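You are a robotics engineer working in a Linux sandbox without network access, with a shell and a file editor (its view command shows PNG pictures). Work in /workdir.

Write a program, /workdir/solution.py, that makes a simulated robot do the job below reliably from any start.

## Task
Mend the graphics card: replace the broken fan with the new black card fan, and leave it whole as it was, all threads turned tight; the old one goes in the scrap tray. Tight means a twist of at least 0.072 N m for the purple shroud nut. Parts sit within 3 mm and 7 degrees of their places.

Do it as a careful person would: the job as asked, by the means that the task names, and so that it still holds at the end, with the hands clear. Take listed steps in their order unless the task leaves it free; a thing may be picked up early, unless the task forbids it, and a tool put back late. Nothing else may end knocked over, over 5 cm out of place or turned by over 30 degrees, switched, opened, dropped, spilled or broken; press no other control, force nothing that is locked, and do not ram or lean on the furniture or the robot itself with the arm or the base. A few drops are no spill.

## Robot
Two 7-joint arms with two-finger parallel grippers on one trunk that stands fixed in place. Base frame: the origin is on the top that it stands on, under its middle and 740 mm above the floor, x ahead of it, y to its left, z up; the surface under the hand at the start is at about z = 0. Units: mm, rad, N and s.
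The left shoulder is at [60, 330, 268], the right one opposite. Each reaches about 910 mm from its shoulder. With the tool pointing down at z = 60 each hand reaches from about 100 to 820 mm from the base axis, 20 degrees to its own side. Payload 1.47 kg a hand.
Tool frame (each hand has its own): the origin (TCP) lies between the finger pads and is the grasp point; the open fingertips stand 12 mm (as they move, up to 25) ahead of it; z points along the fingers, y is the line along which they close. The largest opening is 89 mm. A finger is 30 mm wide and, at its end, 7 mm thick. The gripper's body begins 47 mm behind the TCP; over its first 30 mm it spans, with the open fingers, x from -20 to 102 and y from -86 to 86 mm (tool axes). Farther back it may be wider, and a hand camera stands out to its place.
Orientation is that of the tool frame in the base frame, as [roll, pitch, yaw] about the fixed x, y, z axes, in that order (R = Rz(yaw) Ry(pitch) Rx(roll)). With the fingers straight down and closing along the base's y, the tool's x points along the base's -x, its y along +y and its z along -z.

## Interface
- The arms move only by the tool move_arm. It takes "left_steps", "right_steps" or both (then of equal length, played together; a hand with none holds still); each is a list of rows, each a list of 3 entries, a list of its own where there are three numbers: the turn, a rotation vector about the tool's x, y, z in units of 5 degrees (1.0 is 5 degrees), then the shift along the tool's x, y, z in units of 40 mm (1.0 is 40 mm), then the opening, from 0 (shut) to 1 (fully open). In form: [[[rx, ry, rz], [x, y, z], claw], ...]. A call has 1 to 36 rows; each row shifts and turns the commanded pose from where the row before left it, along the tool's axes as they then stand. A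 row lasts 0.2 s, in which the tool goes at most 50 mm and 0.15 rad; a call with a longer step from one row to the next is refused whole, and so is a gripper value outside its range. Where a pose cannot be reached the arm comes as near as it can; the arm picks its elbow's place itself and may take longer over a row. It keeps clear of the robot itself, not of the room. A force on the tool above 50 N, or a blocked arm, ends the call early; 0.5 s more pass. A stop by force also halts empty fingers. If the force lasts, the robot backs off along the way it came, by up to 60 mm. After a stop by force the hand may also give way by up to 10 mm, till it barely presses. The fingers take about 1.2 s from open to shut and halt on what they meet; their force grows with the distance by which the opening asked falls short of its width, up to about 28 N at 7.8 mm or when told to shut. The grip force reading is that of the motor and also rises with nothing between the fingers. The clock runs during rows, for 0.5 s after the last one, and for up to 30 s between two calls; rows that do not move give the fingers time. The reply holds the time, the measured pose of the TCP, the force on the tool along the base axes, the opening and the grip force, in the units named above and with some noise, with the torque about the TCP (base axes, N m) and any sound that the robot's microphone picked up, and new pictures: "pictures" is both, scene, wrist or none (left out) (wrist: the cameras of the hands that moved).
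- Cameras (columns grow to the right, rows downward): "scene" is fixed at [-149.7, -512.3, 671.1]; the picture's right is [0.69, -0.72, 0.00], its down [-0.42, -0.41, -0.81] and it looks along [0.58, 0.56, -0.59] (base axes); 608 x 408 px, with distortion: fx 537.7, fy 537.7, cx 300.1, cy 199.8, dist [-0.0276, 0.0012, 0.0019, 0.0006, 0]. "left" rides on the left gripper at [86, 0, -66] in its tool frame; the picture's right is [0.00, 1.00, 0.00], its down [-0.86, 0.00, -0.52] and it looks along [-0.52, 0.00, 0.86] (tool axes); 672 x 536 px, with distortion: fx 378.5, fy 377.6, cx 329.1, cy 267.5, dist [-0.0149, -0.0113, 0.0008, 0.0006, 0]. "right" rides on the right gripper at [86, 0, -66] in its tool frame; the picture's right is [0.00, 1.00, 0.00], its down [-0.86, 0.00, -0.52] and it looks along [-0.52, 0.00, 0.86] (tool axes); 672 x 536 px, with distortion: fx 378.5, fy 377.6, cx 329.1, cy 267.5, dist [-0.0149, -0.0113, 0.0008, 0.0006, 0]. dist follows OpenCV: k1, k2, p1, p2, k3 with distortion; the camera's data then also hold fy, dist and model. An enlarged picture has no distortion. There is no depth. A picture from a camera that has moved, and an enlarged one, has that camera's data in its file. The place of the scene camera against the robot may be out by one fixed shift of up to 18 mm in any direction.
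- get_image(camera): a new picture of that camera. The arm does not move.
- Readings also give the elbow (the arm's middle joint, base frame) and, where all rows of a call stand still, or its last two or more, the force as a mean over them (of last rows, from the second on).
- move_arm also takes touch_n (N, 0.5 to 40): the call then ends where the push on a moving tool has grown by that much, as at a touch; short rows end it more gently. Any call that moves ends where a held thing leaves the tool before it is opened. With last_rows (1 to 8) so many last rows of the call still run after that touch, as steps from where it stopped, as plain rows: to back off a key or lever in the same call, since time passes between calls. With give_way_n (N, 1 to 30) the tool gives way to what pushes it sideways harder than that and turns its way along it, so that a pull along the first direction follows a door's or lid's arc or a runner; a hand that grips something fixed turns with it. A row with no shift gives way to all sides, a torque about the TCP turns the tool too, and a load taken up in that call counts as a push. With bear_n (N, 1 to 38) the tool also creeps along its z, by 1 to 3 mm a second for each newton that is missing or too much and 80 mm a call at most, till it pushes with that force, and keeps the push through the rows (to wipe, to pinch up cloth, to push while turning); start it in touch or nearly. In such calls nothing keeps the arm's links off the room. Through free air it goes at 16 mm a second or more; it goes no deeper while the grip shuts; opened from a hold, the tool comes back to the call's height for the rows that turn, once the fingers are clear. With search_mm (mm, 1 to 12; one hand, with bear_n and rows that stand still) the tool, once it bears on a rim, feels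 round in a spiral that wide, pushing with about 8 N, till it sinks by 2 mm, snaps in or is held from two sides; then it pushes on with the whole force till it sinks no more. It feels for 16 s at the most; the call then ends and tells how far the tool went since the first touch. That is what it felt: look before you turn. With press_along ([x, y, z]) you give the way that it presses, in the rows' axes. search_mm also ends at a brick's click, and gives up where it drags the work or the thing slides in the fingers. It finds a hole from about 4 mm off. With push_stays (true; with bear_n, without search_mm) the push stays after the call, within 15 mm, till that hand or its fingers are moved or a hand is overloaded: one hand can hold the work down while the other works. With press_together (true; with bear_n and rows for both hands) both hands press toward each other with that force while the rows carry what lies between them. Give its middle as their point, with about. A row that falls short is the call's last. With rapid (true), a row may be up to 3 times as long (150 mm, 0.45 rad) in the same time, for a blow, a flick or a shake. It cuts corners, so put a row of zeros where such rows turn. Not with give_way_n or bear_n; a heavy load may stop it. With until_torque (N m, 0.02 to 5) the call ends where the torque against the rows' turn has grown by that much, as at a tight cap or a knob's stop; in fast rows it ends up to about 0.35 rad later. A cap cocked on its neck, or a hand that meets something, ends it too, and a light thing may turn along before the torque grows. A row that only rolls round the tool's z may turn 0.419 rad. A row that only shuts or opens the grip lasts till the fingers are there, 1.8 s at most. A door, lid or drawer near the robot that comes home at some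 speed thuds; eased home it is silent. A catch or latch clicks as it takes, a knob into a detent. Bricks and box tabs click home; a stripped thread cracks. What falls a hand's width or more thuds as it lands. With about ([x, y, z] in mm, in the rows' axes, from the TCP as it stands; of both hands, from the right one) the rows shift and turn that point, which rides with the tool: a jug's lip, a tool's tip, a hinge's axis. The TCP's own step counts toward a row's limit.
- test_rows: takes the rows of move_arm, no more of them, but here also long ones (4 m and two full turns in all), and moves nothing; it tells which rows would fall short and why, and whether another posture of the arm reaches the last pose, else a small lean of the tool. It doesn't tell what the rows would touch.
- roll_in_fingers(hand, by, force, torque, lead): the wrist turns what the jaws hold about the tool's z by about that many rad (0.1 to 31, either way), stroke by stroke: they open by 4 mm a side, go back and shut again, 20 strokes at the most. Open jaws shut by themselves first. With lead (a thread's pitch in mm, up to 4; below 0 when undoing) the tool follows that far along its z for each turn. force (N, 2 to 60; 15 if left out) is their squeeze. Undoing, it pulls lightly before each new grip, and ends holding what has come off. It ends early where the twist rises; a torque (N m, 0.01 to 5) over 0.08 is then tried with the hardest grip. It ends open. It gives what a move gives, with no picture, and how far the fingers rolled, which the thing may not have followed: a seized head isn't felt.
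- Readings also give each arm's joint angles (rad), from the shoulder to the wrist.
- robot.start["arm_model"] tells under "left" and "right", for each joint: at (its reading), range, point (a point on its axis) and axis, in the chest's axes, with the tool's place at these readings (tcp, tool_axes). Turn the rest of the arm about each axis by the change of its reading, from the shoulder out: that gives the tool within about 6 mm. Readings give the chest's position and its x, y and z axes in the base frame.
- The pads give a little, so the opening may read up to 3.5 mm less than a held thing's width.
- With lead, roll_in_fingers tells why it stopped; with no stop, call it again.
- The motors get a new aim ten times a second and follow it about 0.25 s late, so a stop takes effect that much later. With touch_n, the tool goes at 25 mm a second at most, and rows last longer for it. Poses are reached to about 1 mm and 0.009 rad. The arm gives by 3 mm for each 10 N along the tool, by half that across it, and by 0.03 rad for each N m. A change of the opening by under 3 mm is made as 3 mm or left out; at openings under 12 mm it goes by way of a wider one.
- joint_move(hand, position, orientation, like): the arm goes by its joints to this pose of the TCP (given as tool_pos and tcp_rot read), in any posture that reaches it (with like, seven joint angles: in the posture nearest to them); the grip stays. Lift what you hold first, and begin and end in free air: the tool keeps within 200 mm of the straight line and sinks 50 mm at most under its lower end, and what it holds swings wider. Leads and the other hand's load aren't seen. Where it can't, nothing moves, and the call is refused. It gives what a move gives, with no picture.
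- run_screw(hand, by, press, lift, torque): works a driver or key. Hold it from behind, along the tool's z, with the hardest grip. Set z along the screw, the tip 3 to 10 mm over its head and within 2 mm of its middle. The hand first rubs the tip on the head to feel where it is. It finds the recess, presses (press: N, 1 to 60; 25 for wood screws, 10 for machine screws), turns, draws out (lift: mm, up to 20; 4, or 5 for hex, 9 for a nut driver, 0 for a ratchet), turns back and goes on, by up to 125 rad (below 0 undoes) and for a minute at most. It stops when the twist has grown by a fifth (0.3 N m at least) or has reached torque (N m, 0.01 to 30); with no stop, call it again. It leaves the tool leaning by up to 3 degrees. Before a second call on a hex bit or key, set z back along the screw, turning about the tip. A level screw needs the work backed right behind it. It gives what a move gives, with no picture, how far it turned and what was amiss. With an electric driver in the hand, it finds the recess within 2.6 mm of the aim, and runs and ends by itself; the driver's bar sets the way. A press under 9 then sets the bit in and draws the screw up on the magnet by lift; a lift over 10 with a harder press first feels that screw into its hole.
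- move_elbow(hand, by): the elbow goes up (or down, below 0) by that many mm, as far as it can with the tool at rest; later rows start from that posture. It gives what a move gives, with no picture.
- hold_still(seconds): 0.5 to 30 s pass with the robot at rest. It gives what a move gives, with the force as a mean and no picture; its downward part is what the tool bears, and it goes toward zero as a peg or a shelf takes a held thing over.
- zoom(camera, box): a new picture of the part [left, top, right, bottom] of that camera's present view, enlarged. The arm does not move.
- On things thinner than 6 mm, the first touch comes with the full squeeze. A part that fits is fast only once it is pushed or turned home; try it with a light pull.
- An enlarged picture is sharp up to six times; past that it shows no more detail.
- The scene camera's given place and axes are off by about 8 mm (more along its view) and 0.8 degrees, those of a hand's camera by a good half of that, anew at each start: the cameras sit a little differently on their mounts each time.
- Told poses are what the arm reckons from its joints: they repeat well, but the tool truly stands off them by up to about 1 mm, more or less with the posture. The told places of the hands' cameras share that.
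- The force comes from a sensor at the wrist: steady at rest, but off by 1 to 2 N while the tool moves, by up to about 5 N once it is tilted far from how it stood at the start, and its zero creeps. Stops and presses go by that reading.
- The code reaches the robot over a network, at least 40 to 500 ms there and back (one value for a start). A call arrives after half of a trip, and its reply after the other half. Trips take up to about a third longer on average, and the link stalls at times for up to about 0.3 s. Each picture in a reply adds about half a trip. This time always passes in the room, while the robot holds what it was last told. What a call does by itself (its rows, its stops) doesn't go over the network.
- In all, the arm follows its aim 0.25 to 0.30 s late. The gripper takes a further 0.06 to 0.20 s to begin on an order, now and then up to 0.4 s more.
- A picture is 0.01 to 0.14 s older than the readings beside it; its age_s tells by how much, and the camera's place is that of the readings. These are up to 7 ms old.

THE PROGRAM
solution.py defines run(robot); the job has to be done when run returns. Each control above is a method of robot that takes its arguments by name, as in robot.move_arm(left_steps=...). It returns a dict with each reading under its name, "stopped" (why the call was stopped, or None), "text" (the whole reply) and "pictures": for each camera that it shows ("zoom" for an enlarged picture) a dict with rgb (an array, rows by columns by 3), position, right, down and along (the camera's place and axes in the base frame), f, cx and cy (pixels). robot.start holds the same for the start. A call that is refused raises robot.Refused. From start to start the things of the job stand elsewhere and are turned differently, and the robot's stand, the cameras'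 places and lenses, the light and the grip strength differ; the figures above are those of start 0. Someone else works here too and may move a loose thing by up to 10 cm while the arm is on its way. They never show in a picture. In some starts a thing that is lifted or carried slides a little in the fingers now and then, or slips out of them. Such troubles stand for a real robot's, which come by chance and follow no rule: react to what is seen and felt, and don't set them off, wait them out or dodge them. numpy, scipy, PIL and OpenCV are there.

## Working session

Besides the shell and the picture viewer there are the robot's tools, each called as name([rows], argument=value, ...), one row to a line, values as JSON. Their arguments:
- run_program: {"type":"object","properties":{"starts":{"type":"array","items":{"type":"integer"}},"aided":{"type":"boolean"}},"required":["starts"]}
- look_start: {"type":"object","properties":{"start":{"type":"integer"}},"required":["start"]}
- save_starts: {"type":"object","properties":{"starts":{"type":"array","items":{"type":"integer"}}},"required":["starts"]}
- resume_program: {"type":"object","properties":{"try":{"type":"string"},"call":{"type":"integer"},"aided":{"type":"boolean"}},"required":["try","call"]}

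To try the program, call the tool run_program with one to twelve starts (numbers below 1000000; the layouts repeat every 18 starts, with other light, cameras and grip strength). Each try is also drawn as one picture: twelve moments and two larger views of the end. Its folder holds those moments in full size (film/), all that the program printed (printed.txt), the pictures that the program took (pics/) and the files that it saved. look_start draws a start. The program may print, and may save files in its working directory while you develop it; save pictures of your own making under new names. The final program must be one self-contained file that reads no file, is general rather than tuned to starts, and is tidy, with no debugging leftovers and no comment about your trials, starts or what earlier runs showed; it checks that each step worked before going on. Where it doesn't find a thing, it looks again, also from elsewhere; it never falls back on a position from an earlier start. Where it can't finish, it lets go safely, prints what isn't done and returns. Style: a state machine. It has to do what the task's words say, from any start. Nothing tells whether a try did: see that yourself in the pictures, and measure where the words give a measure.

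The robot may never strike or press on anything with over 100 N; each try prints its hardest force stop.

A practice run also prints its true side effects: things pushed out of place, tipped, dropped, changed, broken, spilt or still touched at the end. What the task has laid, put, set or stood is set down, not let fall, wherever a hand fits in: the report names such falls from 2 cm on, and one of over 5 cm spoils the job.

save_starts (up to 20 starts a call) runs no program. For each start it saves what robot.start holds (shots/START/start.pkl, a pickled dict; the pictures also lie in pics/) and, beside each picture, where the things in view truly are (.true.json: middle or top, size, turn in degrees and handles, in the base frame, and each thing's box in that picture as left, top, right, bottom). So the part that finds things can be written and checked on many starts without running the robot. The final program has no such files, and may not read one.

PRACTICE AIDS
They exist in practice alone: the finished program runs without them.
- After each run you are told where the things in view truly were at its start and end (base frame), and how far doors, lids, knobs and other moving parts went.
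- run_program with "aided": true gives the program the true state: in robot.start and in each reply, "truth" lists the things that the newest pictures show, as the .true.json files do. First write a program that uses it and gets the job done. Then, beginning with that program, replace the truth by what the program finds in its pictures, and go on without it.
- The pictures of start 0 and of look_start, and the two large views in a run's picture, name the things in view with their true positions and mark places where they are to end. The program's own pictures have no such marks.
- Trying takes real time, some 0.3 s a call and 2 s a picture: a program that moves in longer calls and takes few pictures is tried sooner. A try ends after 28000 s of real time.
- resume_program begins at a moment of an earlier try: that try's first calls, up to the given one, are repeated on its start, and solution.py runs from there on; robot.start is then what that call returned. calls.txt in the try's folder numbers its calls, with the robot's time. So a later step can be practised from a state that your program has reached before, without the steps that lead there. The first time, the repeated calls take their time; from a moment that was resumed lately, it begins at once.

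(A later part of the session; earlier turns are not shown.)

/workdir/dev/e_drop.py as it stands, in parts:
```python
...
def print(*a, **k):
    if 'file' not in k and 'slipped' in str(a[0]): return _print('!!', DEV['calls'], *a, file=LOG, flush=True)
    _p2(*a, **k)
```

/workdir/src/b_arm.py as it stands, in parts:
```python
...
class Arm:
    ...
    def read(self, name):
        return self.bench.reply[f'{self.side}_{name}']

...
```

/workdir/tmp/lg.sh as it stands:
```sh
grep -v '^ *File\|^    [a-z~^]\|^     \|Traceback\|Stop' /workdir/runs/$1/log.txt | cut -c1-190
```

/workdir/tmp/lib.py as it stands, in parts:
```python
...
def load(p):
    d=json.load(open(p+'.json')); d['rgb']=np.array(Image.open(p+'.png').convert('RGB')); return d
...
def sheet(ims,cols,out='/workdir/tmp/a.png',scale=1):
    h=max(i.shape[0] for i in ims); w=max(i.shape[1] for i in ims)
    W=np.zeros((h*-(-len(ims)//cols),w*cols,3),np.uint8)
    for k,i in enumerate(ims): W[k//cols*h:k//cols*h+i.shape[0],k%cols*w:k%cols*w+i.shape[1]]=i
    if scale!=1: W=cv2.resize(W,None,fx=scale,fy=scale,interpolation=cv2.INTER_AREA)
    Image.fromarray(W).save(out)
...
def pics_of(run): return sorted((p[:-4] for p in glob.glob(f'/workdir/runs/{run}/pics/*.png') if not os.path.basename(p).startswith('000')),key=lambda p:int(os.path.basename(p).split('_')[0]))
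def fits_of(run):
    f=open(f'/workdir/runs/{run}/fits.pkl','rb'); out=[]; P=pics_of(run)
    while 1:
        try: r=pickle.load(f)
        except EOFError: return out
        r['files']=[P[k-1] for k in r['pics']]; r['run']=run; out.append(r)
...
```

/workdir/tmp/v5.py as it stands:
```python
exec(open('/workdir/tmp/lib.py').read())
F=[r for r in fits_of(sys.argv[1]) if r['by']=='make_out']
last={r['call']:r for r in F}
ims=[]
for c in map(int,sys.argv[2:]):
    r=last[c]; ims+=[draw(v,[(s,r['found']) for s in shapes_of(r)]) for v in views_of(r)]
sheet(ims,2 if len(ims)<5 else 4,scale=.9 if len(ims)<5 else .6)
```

```bash
cd /workdir; for s in 202 203 204; do echo "--- $s"; sh tmp/lg.sh 035_start$s | grep -v 'elbow\|tug\|on stud\|^==' | tail -n +3 | head -48 | cut -c1-130; done
```

```text
--- 202
   67 grip [0.03 -0.02 14.50] opening 16.000 spot [259.06 -176.31 79.39 2.95 0.00 0.00]
   68 park nut [175.00 -85.00 13.50] [175.00 -85.00 28.00 1.13 -0.00 0.00]
   73 lowered [-0.32 -0.62 -0.20] [-0.10 0.30 0.00]
   82 sight nut [174.53 -86.56 12.99] off [-0.15 -0.94 -0.31] tilt 0.014 support 0.980
   116 grip [0.03 -0.02 14.50] opening 16.000 spot [300.81 -176.60 79.39 2.86 0.00 0.00]
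   117 park nut [370.00 -250.00 13.50] [370.00 -250.00 28.00 0.25 -0.00 0.00]
   119 DROP nut [310.80 -187.00 94.20]
!! 121 undo_nut: the nut slipped out of the fingers
   140 lead nut [371.21 -258.10 13.50]
   146 sight nut [368.73 -263.66 7.78] off [-2.48 -5.56 -5.72] tilt 1.524 support 0.991
   151 sight nut [368.95 -263.65 8.10] off [-3.60 -5.54 -6.11] tilt 1.524 support 1.000
!! 157 check_nut_parked: the fingers met something by the nut
   167 sight nut [368.57 -263.83 7.19] off [-4.20 -5.73 -7.34] tilt 1.540 support 1.000
   172 grip [0.19 0.37 14.56] opening 18.900 spot [372.41 -258.28 28.23 0.18 -0.00 -0.00]
   173 park nut [370.00 -250.00 13.50] [369.85 -250.04 28.06 0.25 -0.00 0.00]
   178 lowered [-0.16 0.29 0.24] [-0.50 0.20 0.60]
   185 sight nut [366.45 -255.37 8.07] off [-3.39 -5.66 -5.67] tilt 1.527 support 1.000
   191 grip [-9.09 -0.22 15.70] opening 14.800 spot [367.56 -258.25 29.02 -1.83 0.00 0.00]
   192 park nut [385.53 -244.01 12.56] [386.39 -234.21 27.80 -1.66 -1.09 0.10]
   197 lowered [0.11 -0.26 0.38] [-0.50 0.10 1.00]
   207 sight nut [384.05 -246.50 13.08] off [-1.59 -2.24 0.13] tilt 0.015 support 1.000
   242 grip [0.00 0.02 14.50] opening 15.200 spot [300.88 -24.67 79.39 3.19 -0.00 0.00]
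   243 park nut [175.00 -25.00 13.50] [175.00 -25.00 28.00 1.21 -0.00 0.00]
   245 DROP nut [246.00 -24.50 94.00]
!! 247 undo_nut: the nut slipped out of the fingers
   269 lead nut [283.12 -21.24 13.50]
   274 sight nut [277.92 -25.47 12.09] off [-5.20 -4.23 -1.41] tilt 0.444 support 0.240
   293 lead nut [271.11 -22.50 13.50]
   305 sight nut [288.82 -32.97 53.98] off [17.71 -10.47 40.48] tilt 1.461 support 0.714
   310 sight nut [287.56 -33.40 52.79] off [5.18 -2.32 -7.21] tilt 1.596 support 0.973
   314 grip [-9.30 2.66 15.66] opening 14.800 spot [290.17 -31.77 74.21 -0.07 -0.00 0.00]
   315 park nut [150.97 65.70 12.56] [160.67 66.84 27.93 3.26 -0.13 1.09]
   320 lowered [0.67 0.88 8.94] [-0.60 0.00 1.00]
!! 320 check_nut_parked: something is in the way of the nut
   321 park nut [160.00 95.00 13.50] [162.13 104.02 29.18 1.34 0.00 -0.00]
   326 lowered [0.67 0.51 0.10] [-0.50 0.60 0.40]
   337 sight nut [161.80 101.04 7.68] off [1.13 5.53 -5.92] tilt 1.623 support 1.000
   341 grip [-8.81 -0.22 15.01] opening 14.800 spot [162.30 103.24 29.29 1.35 -0.00 -0.00]
   342 park nut [166.00 65.49 12.56] [175.35 66.25 27.23 3.22 -0.09 1.10]
   346 lowered [0.35 0.38 9.88] [-0.40 0.50 0.20]
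!! 346 check_nut_parked: something is in the way of the nut
   347 park nut [175.00 35.00 13.50] [177.65 43.40 28.51 1.27 0.00 -0.00]
   352 lowered [0.23 -0.40 0.99] [-0.30 0.60 0.90]
   361 sight nut [177.55 41.38 7.84] off [2.32 6.78 -6.65] tilt 1.623 support 1.000
   365 grip [-9.06 0.14 15.74] opening 14.800 spot [178.20 43.54 29.44 1.28 -0.00 -0.00]
   366 park nut [150.97 65.70 12.56] [160.86 66.86 27.75 3.26 -0.13 1.09]
   370 lowered [0.57 0.10 9.13] [-0.70 0.70 1.20]
!! 370 check_nut_parked: something is in the way of the nut
--- 203
   65 grip [-0.03 0.01 14.50] opening 14.700 spot [208.86 -176.09 79.39 3.10 -0.00 0.00]
   66 park nut [295.00 -280.00 13.50] [295.00 -280.00 28.00 0.21 0.00 -0.00]
   68 DROP nut [219.90 -189.70 93.70]
!! 70 undo_nut: the nut slipped out of the fingers
   89 lead nut [241.70 -286.48 13.50]
   95 sight nut [241.10 -287.37 0.03] off [-0.60 -0.90 -13.47] tilt 3.124 support 1.000
   102 sight nut [240.97 -287.18 -0.15] off [-0.23 0.13 -13.68] tilt 3.130 support 1.000
   106 grip [-8.61 -0.18 15.56] opening 14.700 spot [249.50 -284.09 27.85 0.35 -0.00 -0.00]
   107 park nut [296.09 -289.08 12.56] [297.88 -279.29 27.29 -1.75 -1.08 0.20]
   112 lowered [-0.71 -0.22 0.02] [-0.90 1.50 0.10]
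   126 sight nut [293.73 -297.69 7.04] off [-1.65 -8.38 -5.54] tilt 1.545 support 0.956
   133 grip [-9.18 -0.30 14.69] opening 14.700 spot [295.77 -299.99 28.11 -1.47 -0.00 0.00]
   134 park nut [296.09 -289.08 12.56] [297.70 -280.30 27.41 -1.75 -1.08 0.20]
   139 lowered [-0.09 0.82 -0.62] [-0.10 1.80 0.10]
   149 sight nut [295.85 -290.17 12.73] off [-0.15 -1.90 0.78] tilt 0.007 support 1.000
   181 grip [-0.00 -0.05 14.50] opening 14.700 spot [250.66 -176.50 79.39 2.97 0.00 0.00]
   182 park nut [295.00 -460.00 13.50] [295.00 -460.00 28.00 -0.51 0.00 0.00]
   184 DROP nut [275.30 -334.00 94.00]
!! 186 undo_nut: the nut slipped out of the fingers
   208 lead nut [273.06 -301.77 13.50]
   216 sight nut [272.18 -294.92 7.03] off [-0.88 6.85 -6.47] tilt 1.570 support 0.722
   221 sight nut [272.10 -295.04 7.12] off [-0.85 6.58 -6.65] tilt 1.574 support 0.940
   226 grip [-1.34 0.39 18.45] opening 12.900 spot [277.96 -301.09 30.87 0.13 -0.03 0.20]
   227 park nut [295.00 -460.00 13.50] [299.39 -462.43 31.31 -0.51 0.10 0.18]
   232 lowered [0.32 -0.06 0.68] [0.30 0.10 0.50]
   241 sight nut [299.82 -455.12 6.37] off [4.50 4.93 -7.81] tilt 1.553 support 0.856
   245 grip [-8.56 0.00 15.83] opening 14.700 spot [302.86 -454.62 27.50 0.79 -0.00 -0.00]
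   246 park nut [301.01 -490.34 12.56] [311.16 -490.91 27.41 -3.20 0.06 1.09]
   252 lowered [-0.53 0.11 -0.63] [-1.00 1.10 2.30]
   261 sight nut [300.10 -490.36 13.54] off [-0.38 -0.13 1.61] tilt 0.010 support 0.974
   298 grip [0.00 0.01 14.50] opening 14.700 spot [250.51 -24.50 79.39 3.31 -0.00 0.00]
   299 park nut [325.00 125.00 13.50] [325.00 125.00 28.00 1.04 0.00 -0.00]
   301 DROP nut [317.30 108.50 93.60]
!! 303 undo_nut: the nut slipped out of the fingers
   322 lead nut [309.96 88.98 13.50]
   328 sight nut [308.74 88.95 12.84] off [-1.21 -0.03 -0.66] tilt 0.008 support 0.987
   335 sight nut [308.76 88.98 12.88] off [0.06 0.07 0.04] tilt 0.008 support 0.987
   367 grip [-0.06 0.08 14.50] opening 15.300 spot [208.45 -24.57 79.39 3.41 -0.00 0.00]
   368 park nut [310.00 50.00 13.50] [310.00 50.00 28.00 0.99 0.00 -0.00]
   370 DROP nut [261.60 14.70 93.90]
!! 372 undo_nut: the nut slipped out of the fingers
   391 lead nut [229.11 38.00 13.50]
   402 sight nut [222.29 40.46 7.01] off [-6.82 2.46 -6.49] tilt 1.571 support 0.912
   413 sight nut [222.40 40.29 6.86] off [-6.12 2.43 -6.91] tilt 1.574 support 0.841
   421 grip [-9.31 0.27 14.97] opening 13.200 spot [227.48 46.62 28.12 1.70 0.00 -0.00]
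   422 park nut [325.00 125.00 13.50] [329.69 133.05 28.48 1.04 0.00 -0.00]
   427 lowered [-0.03 0.44 -0.04] [0.00 0.50 0.10]
   436 sight nut [319.62 129.38 7.33] off [-5.35 3.94 -6.13] tilt 1.561 support 0.920
--- 204
   65 grip [-0.04 -0.02 14.50] opening 15.500 spot [158.85 -126.05 79.39 3.40 -0.00 0.00]
   66 park nut [265.00 125.00 13.50] [265.00 125.00 28.00 1.15 0.00 -0.00]
   71 lowered [-0.28 0.28 -0.60] [0.10 -0.30 0.40]
   81 sight nut [265.07 125.37 13.33] off [0.36 0.09 0.43] tilt 0.012 support 0.987
   114 grip [-0.00 -0.01 14.50] opening 15.200 spot [200.88 -125.92 79.39 3.25 -0.00 0.00]
   115 park nut [280.00 -25.00 13.50] [280.00 -25.00 28.00 0.95 0.00 -0.00]
   117 DROP nut [235.70 -80.70 93.80]
!! 119 undo_nut: the nut slipped out of the fingers
   138 lead nut [311.48 -96.02 13.50]
   143 sight nut [310.39 -96.69 12.88] off [-1.10 -0.67 -0.62] tilt 0.018 support 0.993
   148 sight nut [310.48 -96.39 13.28] off [-0.01 0.36 0.41] tilt 0.019 support 0.986
   183 grip [0.00 0.01 14.50] opening 15.500 spot [200.84 25.98 79.39 3.48 -0.00 0.00]
   184 park nut [280.00 80.00 13.50] [280.00 80.00 28.00 1.08 -0.00 0.00]
   186 DROP nut [221.70 40.50 94.20]
!! 188 undo_nut: the nut slipped out of the fingers
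   210 lead nut [336.05 13.77 13.50]
   215 sight nut [328.51 11.01 9.79] off [-7.54 -2.76 -3.71] tilt 1.770 support 0.550
   234 lead nut [335.85 12.00 13.50]
   240 sight nut [334.22 18.05 7.79] off [-1.63 6.05 -5.71] tilt 1.488 support 0.622
   245 sight nut [334.00 18.15 7.84] off [-3.38 6.03 -6.14] tilt 1.510 support 0.595
!! 249 check_nut_parked: the fingers met something by the nut
   256 sight nut [334.60 14.78 7.86] off [-2.40 2.67 -6.32] tilt 1.590 support 0.877
   260 grip [-9.12 -0.38 14.76] opening 13.200 spot [325.93 10.32 29.24 2.88 0.00 -0.00]
   261 park nut [295.00 80.00 13.50] [299.54 87.91 28.26 1.05 0.00 -0.00]
   266 lowered [0.27 0.15 1.26] [0.40 -0.10 0.50]
   276 sight nut [300.92 76.43 7.22] off [5.66 -3.72 -7.55] tilt 1.595 support 0.900
   280 grip [-0.35 0.03 15.37] opening 13.200 spot [295.14 79.89 28.63 1.03 -0.00 -0.00]
   281 park nut [280.00 80.00 13.50] [280.16 80.31 28.87 1.08 0.00 -0.00]
   286 lowered [-0.47 0.10 0.43] [0.30 -0.20 0.50]
   293 sight nut [286.01 76.83 6.84] off [6.48 -3.27 -7.10] tilt 1.549 support 0.917
   298 grip [-0.17 0.23 14.86] opening 12.800 spot [280.01 79.92 27.94 1.10 -0.00 -0.00]
   299 park nut [280.00 80.00 13.50] [280.10 80.18 28.36 1.08 -0.00 0.00]
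   304 lowered [-0.49 0.12 -0.06] [0.30 -0.10 0.50]
   311 sight nut [285.57 77.31 6.80] off [6.06 -2.81 -6.64] tilt 1.596 support 0.916
   316 grip [0.48 0.25 14.88] opening 12.800 spot [279.64 80.54 28.22 1.07 -0.00 -0.00]
   317 park nut [280.00 80.00 13.50] [279.76 79.55 28.38 1.08 0.00 -0.00]
   322 lowered [-0.18 -0.04 0.02] [0.30 0.00 0.50]
   329 sight nut [286.23 77.10 7.61] off [6.41 -2.86 -5.92] tilt 1.543 support 0.829
   334 grip [-0.24 -0.39 15.33] opening 12.800 spot [280.24 80.20 28.67 1.09 -0.00 -0.00]
   335 park nut [280.00 80.00 13.50] [280.10 80.18 28.83 1.08 0.00 -0.00]
   340 lowered [-0.12 0.26 0.37] [0.20 0.10 0.40]
   347 sight nut [285.94 76.94 7.20] off [6.06 -3.32 -6.68] tilt 1.551 support 0.898
   352 grip [-0.27 -0.23 15.38] opening 12.800 spot [279.96 80.08 28.32 1.09 -0.00 -0.00]
   353 park nut [280.00 80.00 13.50] [280.13 80.24 28.88 1.08 0.00 -0.00]
   358 lowered [0.17 0.07 0.32] [0.00 0.00 0.70]
   365 sight nut [285.95 76.52 6.43] off [5.78 -3.55 -7.38] tilt 1.589 support 0.899
   370 grip [-0.26 -0.47 15.39] opening 12.800 spot [280.04 79.78 27.81 1.07 -0.00 -0.00]
   371 park nut [280.00 80.00 13.50] [280.14 80.25 28.89 1.08 -0.00 0.00]
```

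```bash
cd /workdir && f(){ sh tmp/lg.sh 035_start$1 | grep -v 'elbow\|tug\|on stud\|^==' | grep -m1 -B$3 -A$4 "$2" | cut -c1-140; }; echo 199; f 199 'missed the new fan' 8 6;  f 199 'missed the shroud' 7 5; echo 200; f 200 'out of reach' 5 8; echo 201; sh tmp/lg.sh 035_start201 | grep -m1 -B14 -A3 'come off' | cut -c1-120; f 201 'not found' 12 4; echo 205; f 205 'shroud was not' 8 16
```

```text
199
   422 park new fan [325.00 -340.00 12.00] [336.07 -339.98 31.88 0.00 -0.00 0.50]
   424 DROP new fan [322.80 -330.50 98.30]
!! 426 seat_fan: the new fan slipped out of the fingers
   437 card [-0.06 0.00 0.00] 0.005 support 0.729
   450 lead new fan [306.70 -312.15 13.25]
   456 sight new fan [306.94 -313.07 11.74] off [0.25 -0.92 -1.51] tilt 0.004 support 1.000
   461 sight new fan [307.12 -313.18 12.21] off [0.18 -0.10 0.47] tilt 0.004 support 1.000
   461 miss 257.921
!! 465 seat_fan: the fingers missed the new fan
   478 card [-0.06 0.15 0.00] 0.006 support 0.729
   487 sight new fan [305.84 -312.23 8.21] off [-1.28 0.95 -3.99] tilt 0.040 support 0.044
   500 lead new fan [271.14 -275.74 11.68]
   506 sight new fan [271.56 -275.77 12.27] off [0.42 -0.03 0.59] tilt 0.004 support 1.000
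   511 sight new fan [270.79 -275.56 11.17] off [-0.77 0.21 -1.10] tilt 0.006 support 1.000
   511 miss 210.510
   613 sight shroud [292.23 -92.42 18.75] off [1.78 -3.28 8.75] tilt 0.172 support 0.222
   613 lead shroud [299.05 -24.44 10.00]
   624 sight shroud [296.82 -30.92 16.40] off [-2.23 -6.48 6.40] tilt 0.238 support 0.202
   624 lead shroud [277.18 -125.17 10.00]
   636 sight shroud [314.15 -99.26 11.56] off [36.97 25.90 1.56] tilt 0.016 support 0.717
   643 sight shroud [313.41 -98.87 15.68] off [-0.74 0.39 4.12] tilt 0.203 support 0.625
   643 miss 105.116
!! 652 fit_shroud: the fingers missed the shroud
   661 sight shroud [313.71 -99.00 15.18] off [0.30 -0.12 -0.49] tilt 0.184 support 0.610
   661 miss 105.231
!! 666 fit_shroud: the fingers missed the shroud
   676 sight shroud [314.64 -99.08 12.41] off [0.93 -0.08 -2.78] tilt 0.006 support 0.667
   676 miss 104.966
200
   274 lowered [0.66 -0.48 0.48] [0.20 -0.60 1.20]
   283 sight shroud [326.28 -311.37 10.28] off [0.62 -0.90 -0.21] tilt 0.028 support 0.938
   294 sight scrap tray [214.06 229.84 24.00] off [-0.99 3.05 0.00] tilt 0.000 support 1.000
   300 sight broken fan [229.87 -36.50 41.72] off [-0.31 -2.27 -0.28] tilt 0.003 support 1.000
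   304 grip [0.20 0.47 15.28] opening 50.000 spot [229.86 -36.46 56.22 1.58 -0.00 -0.00]
!! 304 scrap_fan: the scrap tray is out of reach
   305 park broken fan [325.00 -415.00 12.00] [324.76 -415.00 27.28 -0.00 -0.00 -0.00]
   310 lowered [0.03 -0.34 -0.28] [0.20 0.00 0.60]
   324 sight scrap tray [214.29 229.78 24.00] off [0.23 -0.07 0.00] tilt 0.000 support 1.000
   328 STOP stopped in row 7 (right hand): the arm was blocked; the commanded pose is now the measured one [292.5, -226.1, 213.1]
!! 328 scrap_fan: stopped in row 7 (right hand): the arm was blocked; the commanded pose is now the measured one
   337 sight scrap tray [214.32 229.74 24.00] off [0.04 -0.03 0.00] tilt 0.000 support 1.000
   350 sight broken fan [325.35 -416.22 11.21] off [0.32 -0.87 -0.52] tilt 0.003 support 1.000
   354 grip [0.09 -0.13 15.49] opening 50.000 spot [325.38 -416.23 25.71 0.00 0.00 0.00]
201
   146 sight nut [299.22 -70.90 7.64] off [-6.63 -1.34 -6.79] tilt 1.565 support 0.913
   150 grip [-8.85 0.15 15.25] opening 16.800 spot [296.86 -68.93 28.85 3.07 0.00 -0.00]
   151 park nut [327.37 -315.53 12.56] [331.14 -324.33 27.36 1.98 1.01 0.43]
   156 lowered [0.38 0.04 -1.76] [0.10 0.30 0.50]
== check_nut_parked turn 1 call 158 t 323.5
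   164 sight nut [326.94 -312.79 13.30] off [-0.81 2.70 2.50] tilt 0.010 support 0.980
== undo_nut turn 2 call 164 t 335.3
   168 elbow 0.555 [61.9, -311.8, 565.2] [-0.58 -0.16 0.05]
   172 on stud [-1.71 0.01 0.10] support 0.931
   200 tug 8 -1.850 14.800
   205 tug 9 -2.420 14.800
   210 tug 10 -2.580 14.800
   215 tug 11 -2.310 14.800
   220 tug 12 -2.280 14.800
!! 222 undo_nut: a nut does not come off
== undo_nut turn 2 call 224 t 475.0
   226 elbow 0.421 [64.1, -311.9, 565.2] [-0.18 0.24 -0.15]
   230 on stud [-1.58 0.22 -0.15] support 0.966
   380 lowered [-0.03 0.05 0.10] [-0.20 0.00 0.10]
   389 sight nut [265.18 124.98 13.27] off [0.21 -0.07 -0.33] tilt 0.011 support 0.987
   421 grip [0.03 -0.05 14.50] opening 16.000 spot [159.21 26.38 79.39 3.59 -0.00 0.00]
   422 park nut [280.00 -40.00 13.50] [280.00 -40.00 28.00 0.92 -0.00 0.00]
   424 DROP nut [211.50 -2.10 94.00]
!! 426 undo_nut: the nut slipped out of the fingers
   448 lead nut [177.49 2.77 13.50]
   459 sight nut [172.09 10.24 19.01] off [-5.40 7.47 5.51] tilt 0.166 support 0.144
   478 lead nut [169.05 1.62 13.50]
   489 sight nut [167.83 9.95 20.66] off [-1.22 8.33 7.16] tilt 0.453 support 0.177
   502 lead nut [176.83 -15.08 13.50]
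   510 sight nut [169.22 -18.19 13.18] off [-7.61 -3.11 -0.32] tilt 0.340 support 0.148
!! 510 check_nut_parked: the nut was not found
   525 lead nut [175.63 -4.36 13.50]
   534 sight nut [181.37 -14.76 49.08] off [5.75 -10.40 35.58] tilt 1.564 support 0.911
   541 sight nut [181.28 -14.45 49.36] off [-3.94 -5.24 -6.42] tilt 1.550 support 1.000
   546 grip [0.01 0.01 15.12] opening 14.800 spot [185.13 -8.91 70.48 1.23 -0.00 -0.00]
205
   545 lead shroud [293.36 -125.20 10.00]
   550 sight shroud [291.44 -108.17 20.38] off [-1.91 17.03 10.38] tilt 0.483 support 0.335
   550 lead shroud [321.77 -124.43 10.00]
   557 sight shroud [276.63 -120.00 11.24] off [-45.14 4.43 1.24] tilt 1.147 support 0.331
   557 lead shroud [272.67 -114.83 10.00]
   562 sight shroud [280.82 -119.72 0.07] off [8.16 -4.89 -9.93] tilt 0.532 support 0.174
   562 lead shroud [244.01 -157.84 10.00]
   567 sight shroud [233.44 -154.67 2.67] off [-10.56 3.17 -7.33] tilt 0.384 support 0.140
!! 567 lift_shroud: the shroud was not found
   582 lead shroud [311.91 -145.31 10.00]
   582 lead shroud [287.83 -107.64 10.00]
   588 sight shroud [289.05 -107.91 9.32] off [1.22 -0.28 -0.68] tilt 0.190 support 0.205
   588 lead shroud [312.48 -107.77 10.00]
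   596 sight shroud [308.80 -107.93 9.50] off [-3.69 -0.16 -0.50] tilt 0.659 support 0.202
   596 lead shroud [259.98 -111.95 10.00]
   605 sight shroud [289.58 -108.69 49.17] off [29.60 3.26 39.17] tilt 0.258 support 0.963
   613 sight shroud [290.07 -108.97 49.45] off [0.50 -0.28 0.28] tilt 0.283 support 0.926
!! 617 lift_shroud: the fingers missed the shroud
   624 sight shroud [289.62 -110.01 49.67] off [-0.45 -1.04 0.22] tilt 0.249 support 0.923
!! 628 lift_shroud: the fingers missed the shroud
   635 sight shroud [290.43 -109.90 49.51] off [0.82 0.11 -0.17] tilt 0.280 support 0.931
   639 grip [-1.09 -0.00 30.10] opening 12.500 spot [293.92 -109.36 79.20 -0.30 -0.03 0.09]
   640 park shroud [340.00 -370.00 10.00] [340.00 -365.10 39.72 -1.57 -0.20 -0.00]
   645 lowered [-0.34 0.32 0.17] [0.00 0.40 0.10]
   654 sight shroud [340.28 -369.34 10.50] off [0.63 0.34 0.32] tilt 0.009 support 0.946
```

```bash
cd /workdir && python tmp/v5.py 035_start199 643 676 && cp tmp/a.png tmp/b.png && python - <<'E'
exec(open('/workdir/tmp/lib.py').read())
import re
ims=[]
for s,c in ((198,None),(205,None)):
    log=open(f'/workdir/runs/035_start{s}/log.txt').read(); i=log.index('DROP broken'); print(log[i-10:i+500])
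    ims.append(np.array(Image.open(sorted(glob.glob(f'/workdir/runs/035_start{s}/film/*'))[-1]).convert('RGB')))
    F=fits_of(f'035_start{s}'); P=pics_of(f'035_start{s}'); k=F[-1]['pics'][-1]
    ims+=[load(p)['rgb'] for p in (P[k+2],P[k+6])]
sheet(ims,3,scale=.8)
E
awk '$1>=325 && $1<=329' runs/035_start200/trace.txt | cut -c1-170
```

```text
0]
   369 DROP broken fan [316.00 113.50 94.70]
!! 371 scrap_fan: the broken fan slipped out of the fingers
== scrap_fan turn 0 call 373 t 764.4
   378 sight scrap tray [315.17 130.69 24.00] off [-0.08 0.05 0.00] tilt 0.000 support 0.924
!! 418 scrap_fan: the broken fan was not found
== scrap_fan turn 0 call 420 t 808.0
   425 sight scrap tray [315.48 130.80 24.00] off [0.32 0.10 0.00] tilt 0.000 support 0.868
!! 465 scrap_fan: the broken fan was not found
== scrap_fan turn 0 call 467 t 852.7
   472 sight
0]
   680 DROP broken fan [269.90 96.90 98.10]
!! 682 scrap_fan: the broken fan slipped out of the fingers
== scrap_fan turn 0 call 684 t 1422.6
   687 elbow 0.368 [114.2, -210.0, 535.0] [-0.34 -0.15 0.10]
   691 sight scrap tray [264.90 181.39 24.00] off [-0.14 0.25 0.00] tilt 0.000 support 0.822
!! 734 scrap_fan: the broken fan was not found
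== scrap_fan turn 0 call 736 t 1486.6
   741 sight scrap tray [264.78 181.62 24.00] off [-0.12 0.23 0.00] tilt 0.000 support 0.875
!! 781 scrap_fan: the broken fan 
326 move_arm 729.4 [242.0, 68.7, 214.0] [1.255, -0.089, -0.108, 2.183, -0.016, 1.045, 1.354] [72.7, -307.1, 565.1] 64.0 [0.6, -0.4, 0.5] [0.07, 0.11, 0.01]
327 move_arm 731.6 [269.2, -93.3, 213.3] [1.133, -0.536, -0.257, 2.564, -0.145, 1.107, 1.374] [27.0, -431.9, 545.8] 64.0 [0.1, 0.3, 0.8] [-0.04, 0.02, 0.02]
328 move_arm 734.7 [292.5, -226.1, 213.1] [0.836, -0.829, -0.356, 2.716, -0.272, 1.236, 1.241] [-49.0, -478.0, 502.2] 64.0 [0.3, 0.0, 0.7] [0.01, 0.06, 0.01]
329 move_arm 736.0 [292.5, -226.0, 213.1] [0.838, -0.829, -0.356, 2.716, -0.272, 1.236, 1.241] [-49.0, -478.0, 502.2] 72.2 [0.38, 0.04, 0.71] [0.0, 0.1, 0.02]
```

View /workdir/tmp/b.png

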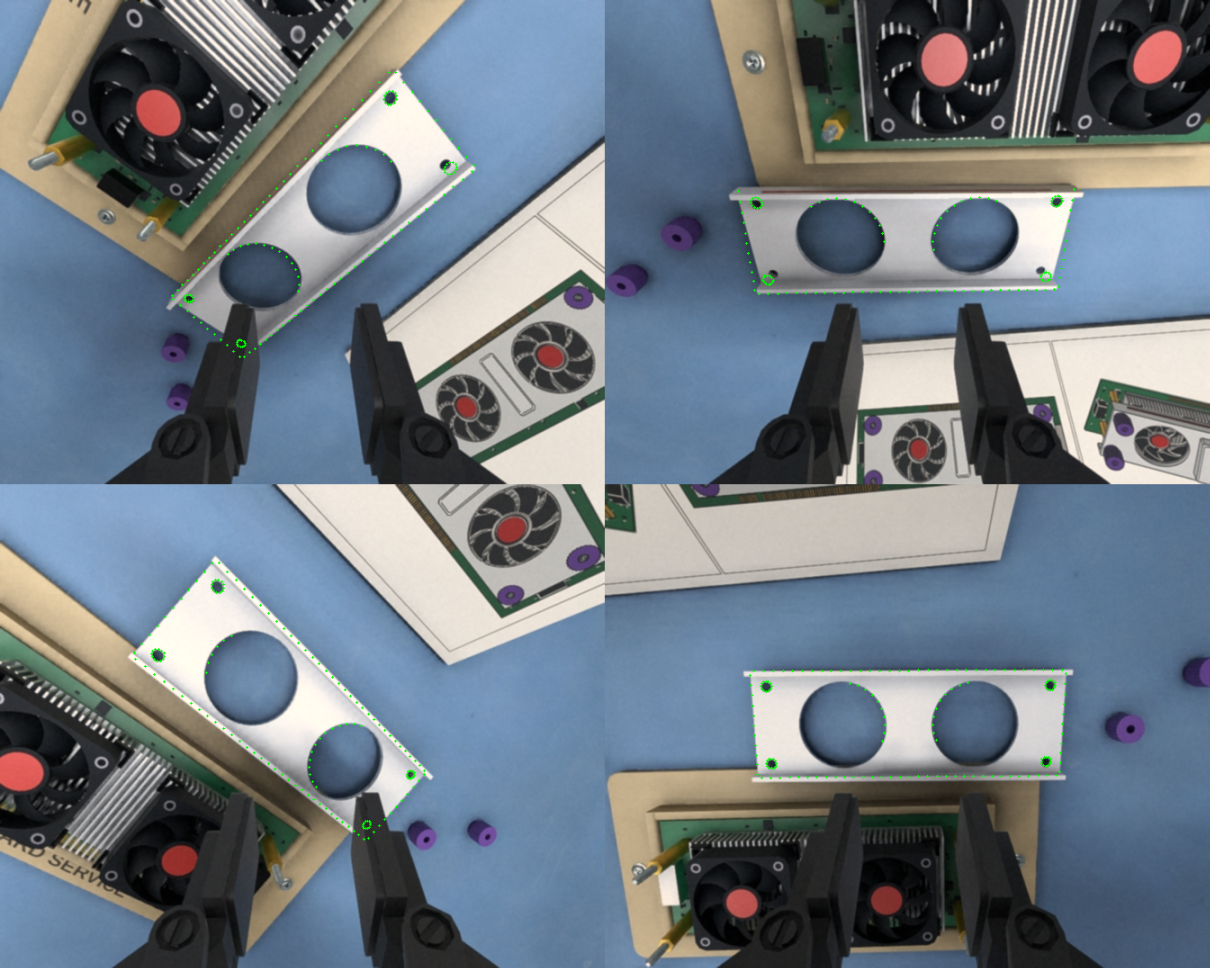

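View /workdir/tmp/a.png

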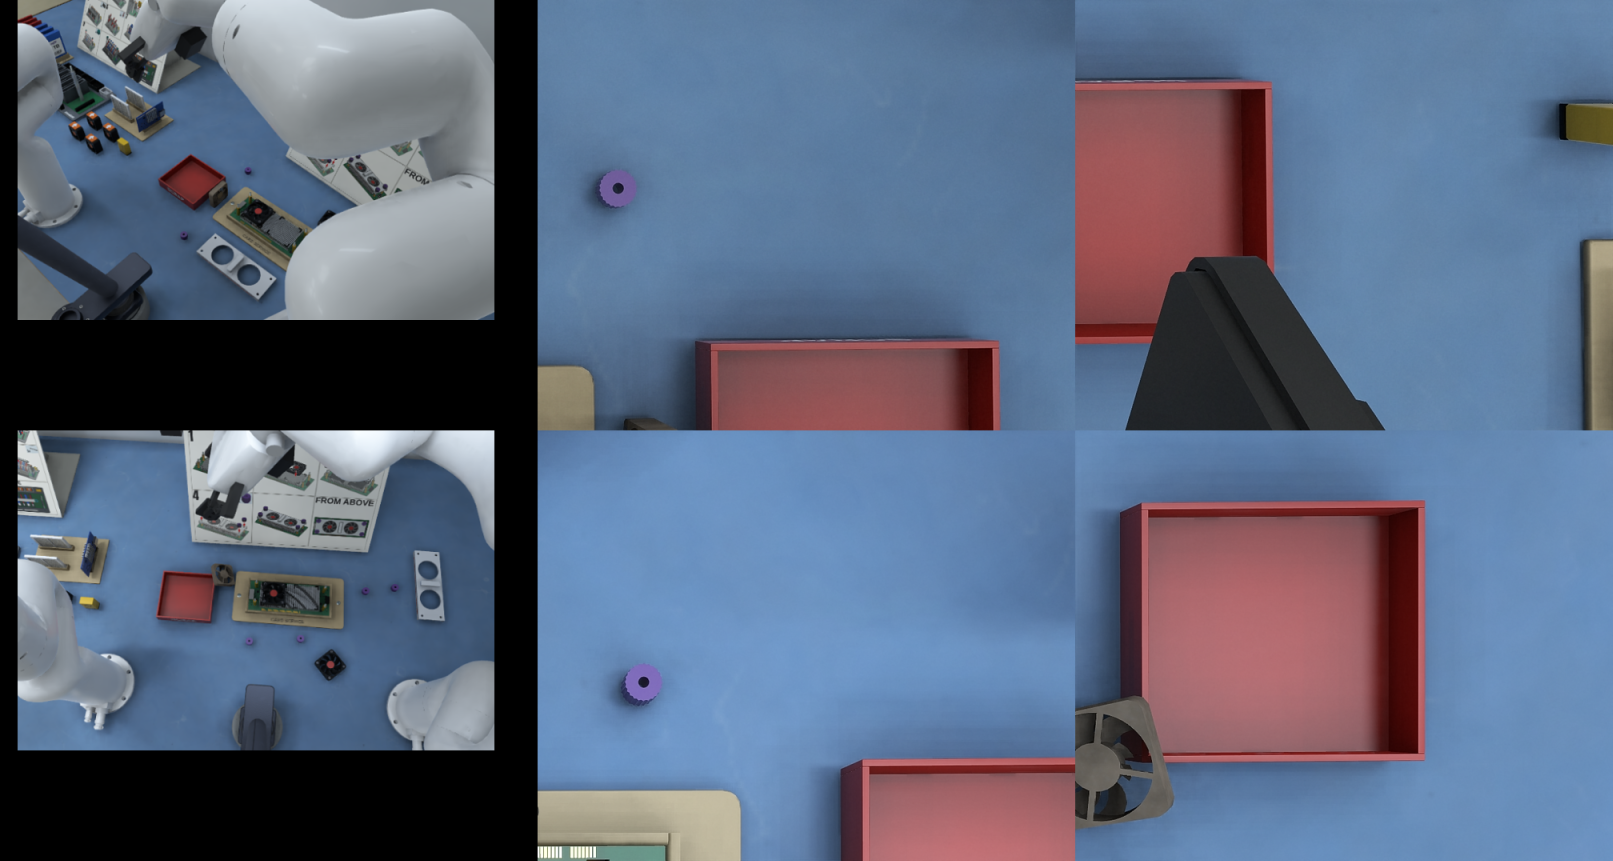

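```bash
cd /workdir && grep -n 'on stud\|come off\|grip \[' runs/035_start201/log.txt | head -24 | cut -c1-100 | paste - - ; sed -n '/call 336/,+14p' runs/035_start201/log.txt | cut -c1-100; grep 'tug' runs/035_start201/log.txt | awk '{printf "%s:%s:%s:%s ",$1,$3,$4,$5}'; echo; grep twist runs/035_start201/log.txt | cut -c1-200; awk '($1>=173 && $1<=180)||($1>=94&&$1<=100)||($1>=343&&$1<=354)' runs/035_start201/trace.txt | sed 's/\[[^]]*\] \[[^]]*\] \([0-9.]* \[\)/ \1/' | cut -c1-150
```

```text
7:   37 on stud [-1.98 0.39 -0.36] support 0.986	9:   65 grip [0.06 0.05 14.50] opening 15.500 spot [159.07 -125.66 79.39 3.41 -0.00 0.00]
15:   82 on stud [-1.63 0.18 -0.46] support 0.959	17:   110 grip [0.03 -0.02 14.50] opening 15.300 spot [201.42 -125.66 79.39 3.25 -0.00 0.00]
22:   121 on stud [0.07 -1.21 -1.31] support 0.131	28:   150 grip [-8.85 0.15 15.25] opening 16.800 spot [296.86 -68.93 28.85 3.07 0.00 -0.00]
35:   172 on stud [-1.71 0.01 0.10] support 0.931	41:!! 222 undo_nut: a nut does not come off
44:   230 on stud [-1.58 0.22 -0.15] support 0.966	50:!! 280 undo_nut: a nut does not come off
53:   288 on stud [-1.13 0.42 -0.04] support 0.952	59:!! 338 undo_nut: a nut does not come off
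62:   346 on stud [-0.98 0.48 1.51] support 0.972	64:   374 grip [0.03 -0.01 14.50] opening 14.800 spot [201.30 26.64 79.39 3.49 -0.00 0.00]
71:   393 on stud [-1.07 0.43 0.02] support 0.938	73:   421 grip [0.03 -0.05 14.50] opening 16.000 spot [159.21 26.38 79.39 3.59 -0.00 0.00]
79:   435 on stud [1.80 0.87 3.37] support 0.069	99:   546 grip [0.01 0.01 15.12] opening 14.800 spot [185.13 -8.91 70.48 1.23 -0.00 -0.00]
104:   563 grip [0.23 0.04 15.29] opening 14.800 spot [279.81 -40.23 28.71 0.93 -0.00 -0.00]	109:   580 grip [0.56 0.37 14.83] opening 14.800 spot [280.17 -39.76 29.07 0.94 -0.00 -0.00]
114:   597 grip [0.35 0.03 15.19] opening 14.800 spot [279.99 -40.05 28.91 0.93 -0.00 -0.00]	119:   614 grip [0.37 -0.00 15.72] opening 14.800 spot [280.20 -40.22 28.88 0.93 -0.00 -0.00]
125:   634 grip [-9.39 0.15 15.33] opening 16.800 spot [277.06 -48.90 29.27 -1.93 0.00 0.00]	134:   660 grip [-0.10 -0.32 26.55] opening 12.000 spot [180.92 -49.35 72.35 0.01 -0.00 0.02]
65:8:-0.160:15.500 110:8:-0.160:15.300 200:8:-1.850:14.800 205:9:-2.420:14.800 210:10:-2.580:14.800 215:11:-2.310:14.800 220:12:-2.280:14.800 258:8:-1.550:15.300 263:9:-1.960:15.300 268:10:-2.350:15.300 273:11:-2.270:15.500 278:12:-2.470:15.500 316:8:-1.980:16.000 321:9:-2.270:14.800 326:10:-2.320:15.500 331:11:-1.790:16.000 336:12:-2.340:16.000 374:8:-0.010:14.800 421:8:0.110:16.000 
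   998 twist 0.011 [0.14 0.17 0.11 0.14] 15.300
   1089 twist 0.012 [0.03 0.02 0.05 0.07 0.08 0.09 0.09 0.05 0.03 0.02 -0.01 0.07 0.10 0.14 0.12 0.17] 14.800
   1185 twist 0.020 [0.02 0.07 0.03 0.05 0.11 0.12 0.12 0.08 0.11 0.05 0.05 0.05 0.03 0.01 -0.04 0.06 0.11 0.20 0.21] 15.300
   1325 twist 0.027 [0.10 0.15 0.12 0.16] 15.500
94 move_arm 201.1 [201.3, -125.4, 75.0]  16.0 [-1.1, -0.7, 3.6] [-0.05, 0.03, 0.0]
95 move_arm 204.3 [201.0, -125.9, 74.7]  23.9 [-0.1, 0.3, -0.2] [-0.05, 0.02, 0.01]
96 move_arm 205.7 [201.1, -125.9, 74.7]  23.9 [-0.15, 0.24, -0.16] [-0.04, 0.0, 0.01]
97 move_arm 209.7 [200.8, -125.9, 75.4]  16.0 [0.0, -0.5, 0.4] [-0.02, -0.02, 0.02]
98 move_arm 213.1 [201.4, -125.4, 74.6]  23.9 [0.0, 0.2, 0.0] [-0.04, 0.01, 0.0]
99 move_arm 214.5 [201.6, -125.5, 75.8]  23.9 [-0.03, 0.07, 0.04] [-0.02, 0.01, 0.01]
100 move_arm 218.5 [201.3, -125.4, 76.2]  16.0 [-0.4, -0.8, 3.1] [-0.02, 0.03, 0.0]
173 move_arm 349.2 [200.2, 25.6, 73.1]  26.0 [-0.1, 0.0, 0.2] [-0.01, -0.02, 0.01]
174 move_arm 350.4 [200.2, 25.8, 73.3]  26.0 [-0.06, -0.02, 0.04] [-0.01, -0.02, 0.01]
175 move_arm 354.4 [200.5, 26.1, 73.2]  15.5 [0.7, 1.3, 0.0] [0.02, -0.04, -0.1]
176 move_arm 357.8 [200.1, 26.3, 72.6]  24.4 [0.0, -0.1, -0.2] [0.0, 0.01, 0.0]
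177 move_arm 359.2 [200.0, 26.1, 73.6]  24.4 [-0.02, -0.04, -0.26] [-0.01, 0.0, 0.01]
178 move_arm 363.2 [200.2, 25.8, 73.3]  15.5 [-0.3, -0.2, 0.0] [0.01, -0.03, -0.18]
179 move_arm 366.7 [200.7, 25.7, 74.1]  24.4 [-0.1, -0.1, 0.0] [-0.01, -0.01, 0.0]
180 move_arm 368.1 [200.5, 25.9, 74.1]  24.4 [-0.19, -0.01, -0.15] [-0.01, -0.02, 0.0]
343 move_arm 762.4 [201.9, 26.3, 119.9]  26.0 [-0.15, 0.08, -0.31] [-0.01, -0.02, 0.01]
345 move_arm 764.9 [202.7, 25.9, 119.8]  26.0 [-0.18, 0.1, -0.29] [-0.02, -0.01, 0.01]
347 move_arm 768.0 [201.4, 26.2, 72.6]  26.0 [-0.1, 0.2, -0.2] [-0.05, -0.02, 0.01]
348 move_arm 769.2 [201.4, 26.3, 72.8]  26.0 [-0.14, 0.18, -0.17] [-0.03, -0.03, 0.01]
349 move_arm 773.0 [201.1, 26.6, 73.3]  15.5 [0.2, -0.3, -0.1] [-0.01, -0.01, 0.02]
350 move_arm 776.2 [201.1, 26.8, 73.0]  24.8 [0.0, 0.2, -0.4] [-0.03, 0.0, 0.02]
351 move_arm 777.6 [201.5, 26.7, 73.8]  24.8 [-0.07, 0.11, -0.41] [-0.01, -0.01, 0.02]
352 move_arm 781.5 [201.6, 26.7, 74.2]  15.3 [-0.9, -1.0, 2.2] [-0.05, 0.0, 0.0]
353 move_arm 784.9 [201.5, 26.7, 73.0]  24.4 [-0.2, 0.2, -0.2] [-0.04, -0.02, 0.01]
354 move_arm 786.3 [201.7, 26.6, 73.9]  24.4 [-0.2, 0.1, -0.36] [-0.03, -0.01, 0.01]
```

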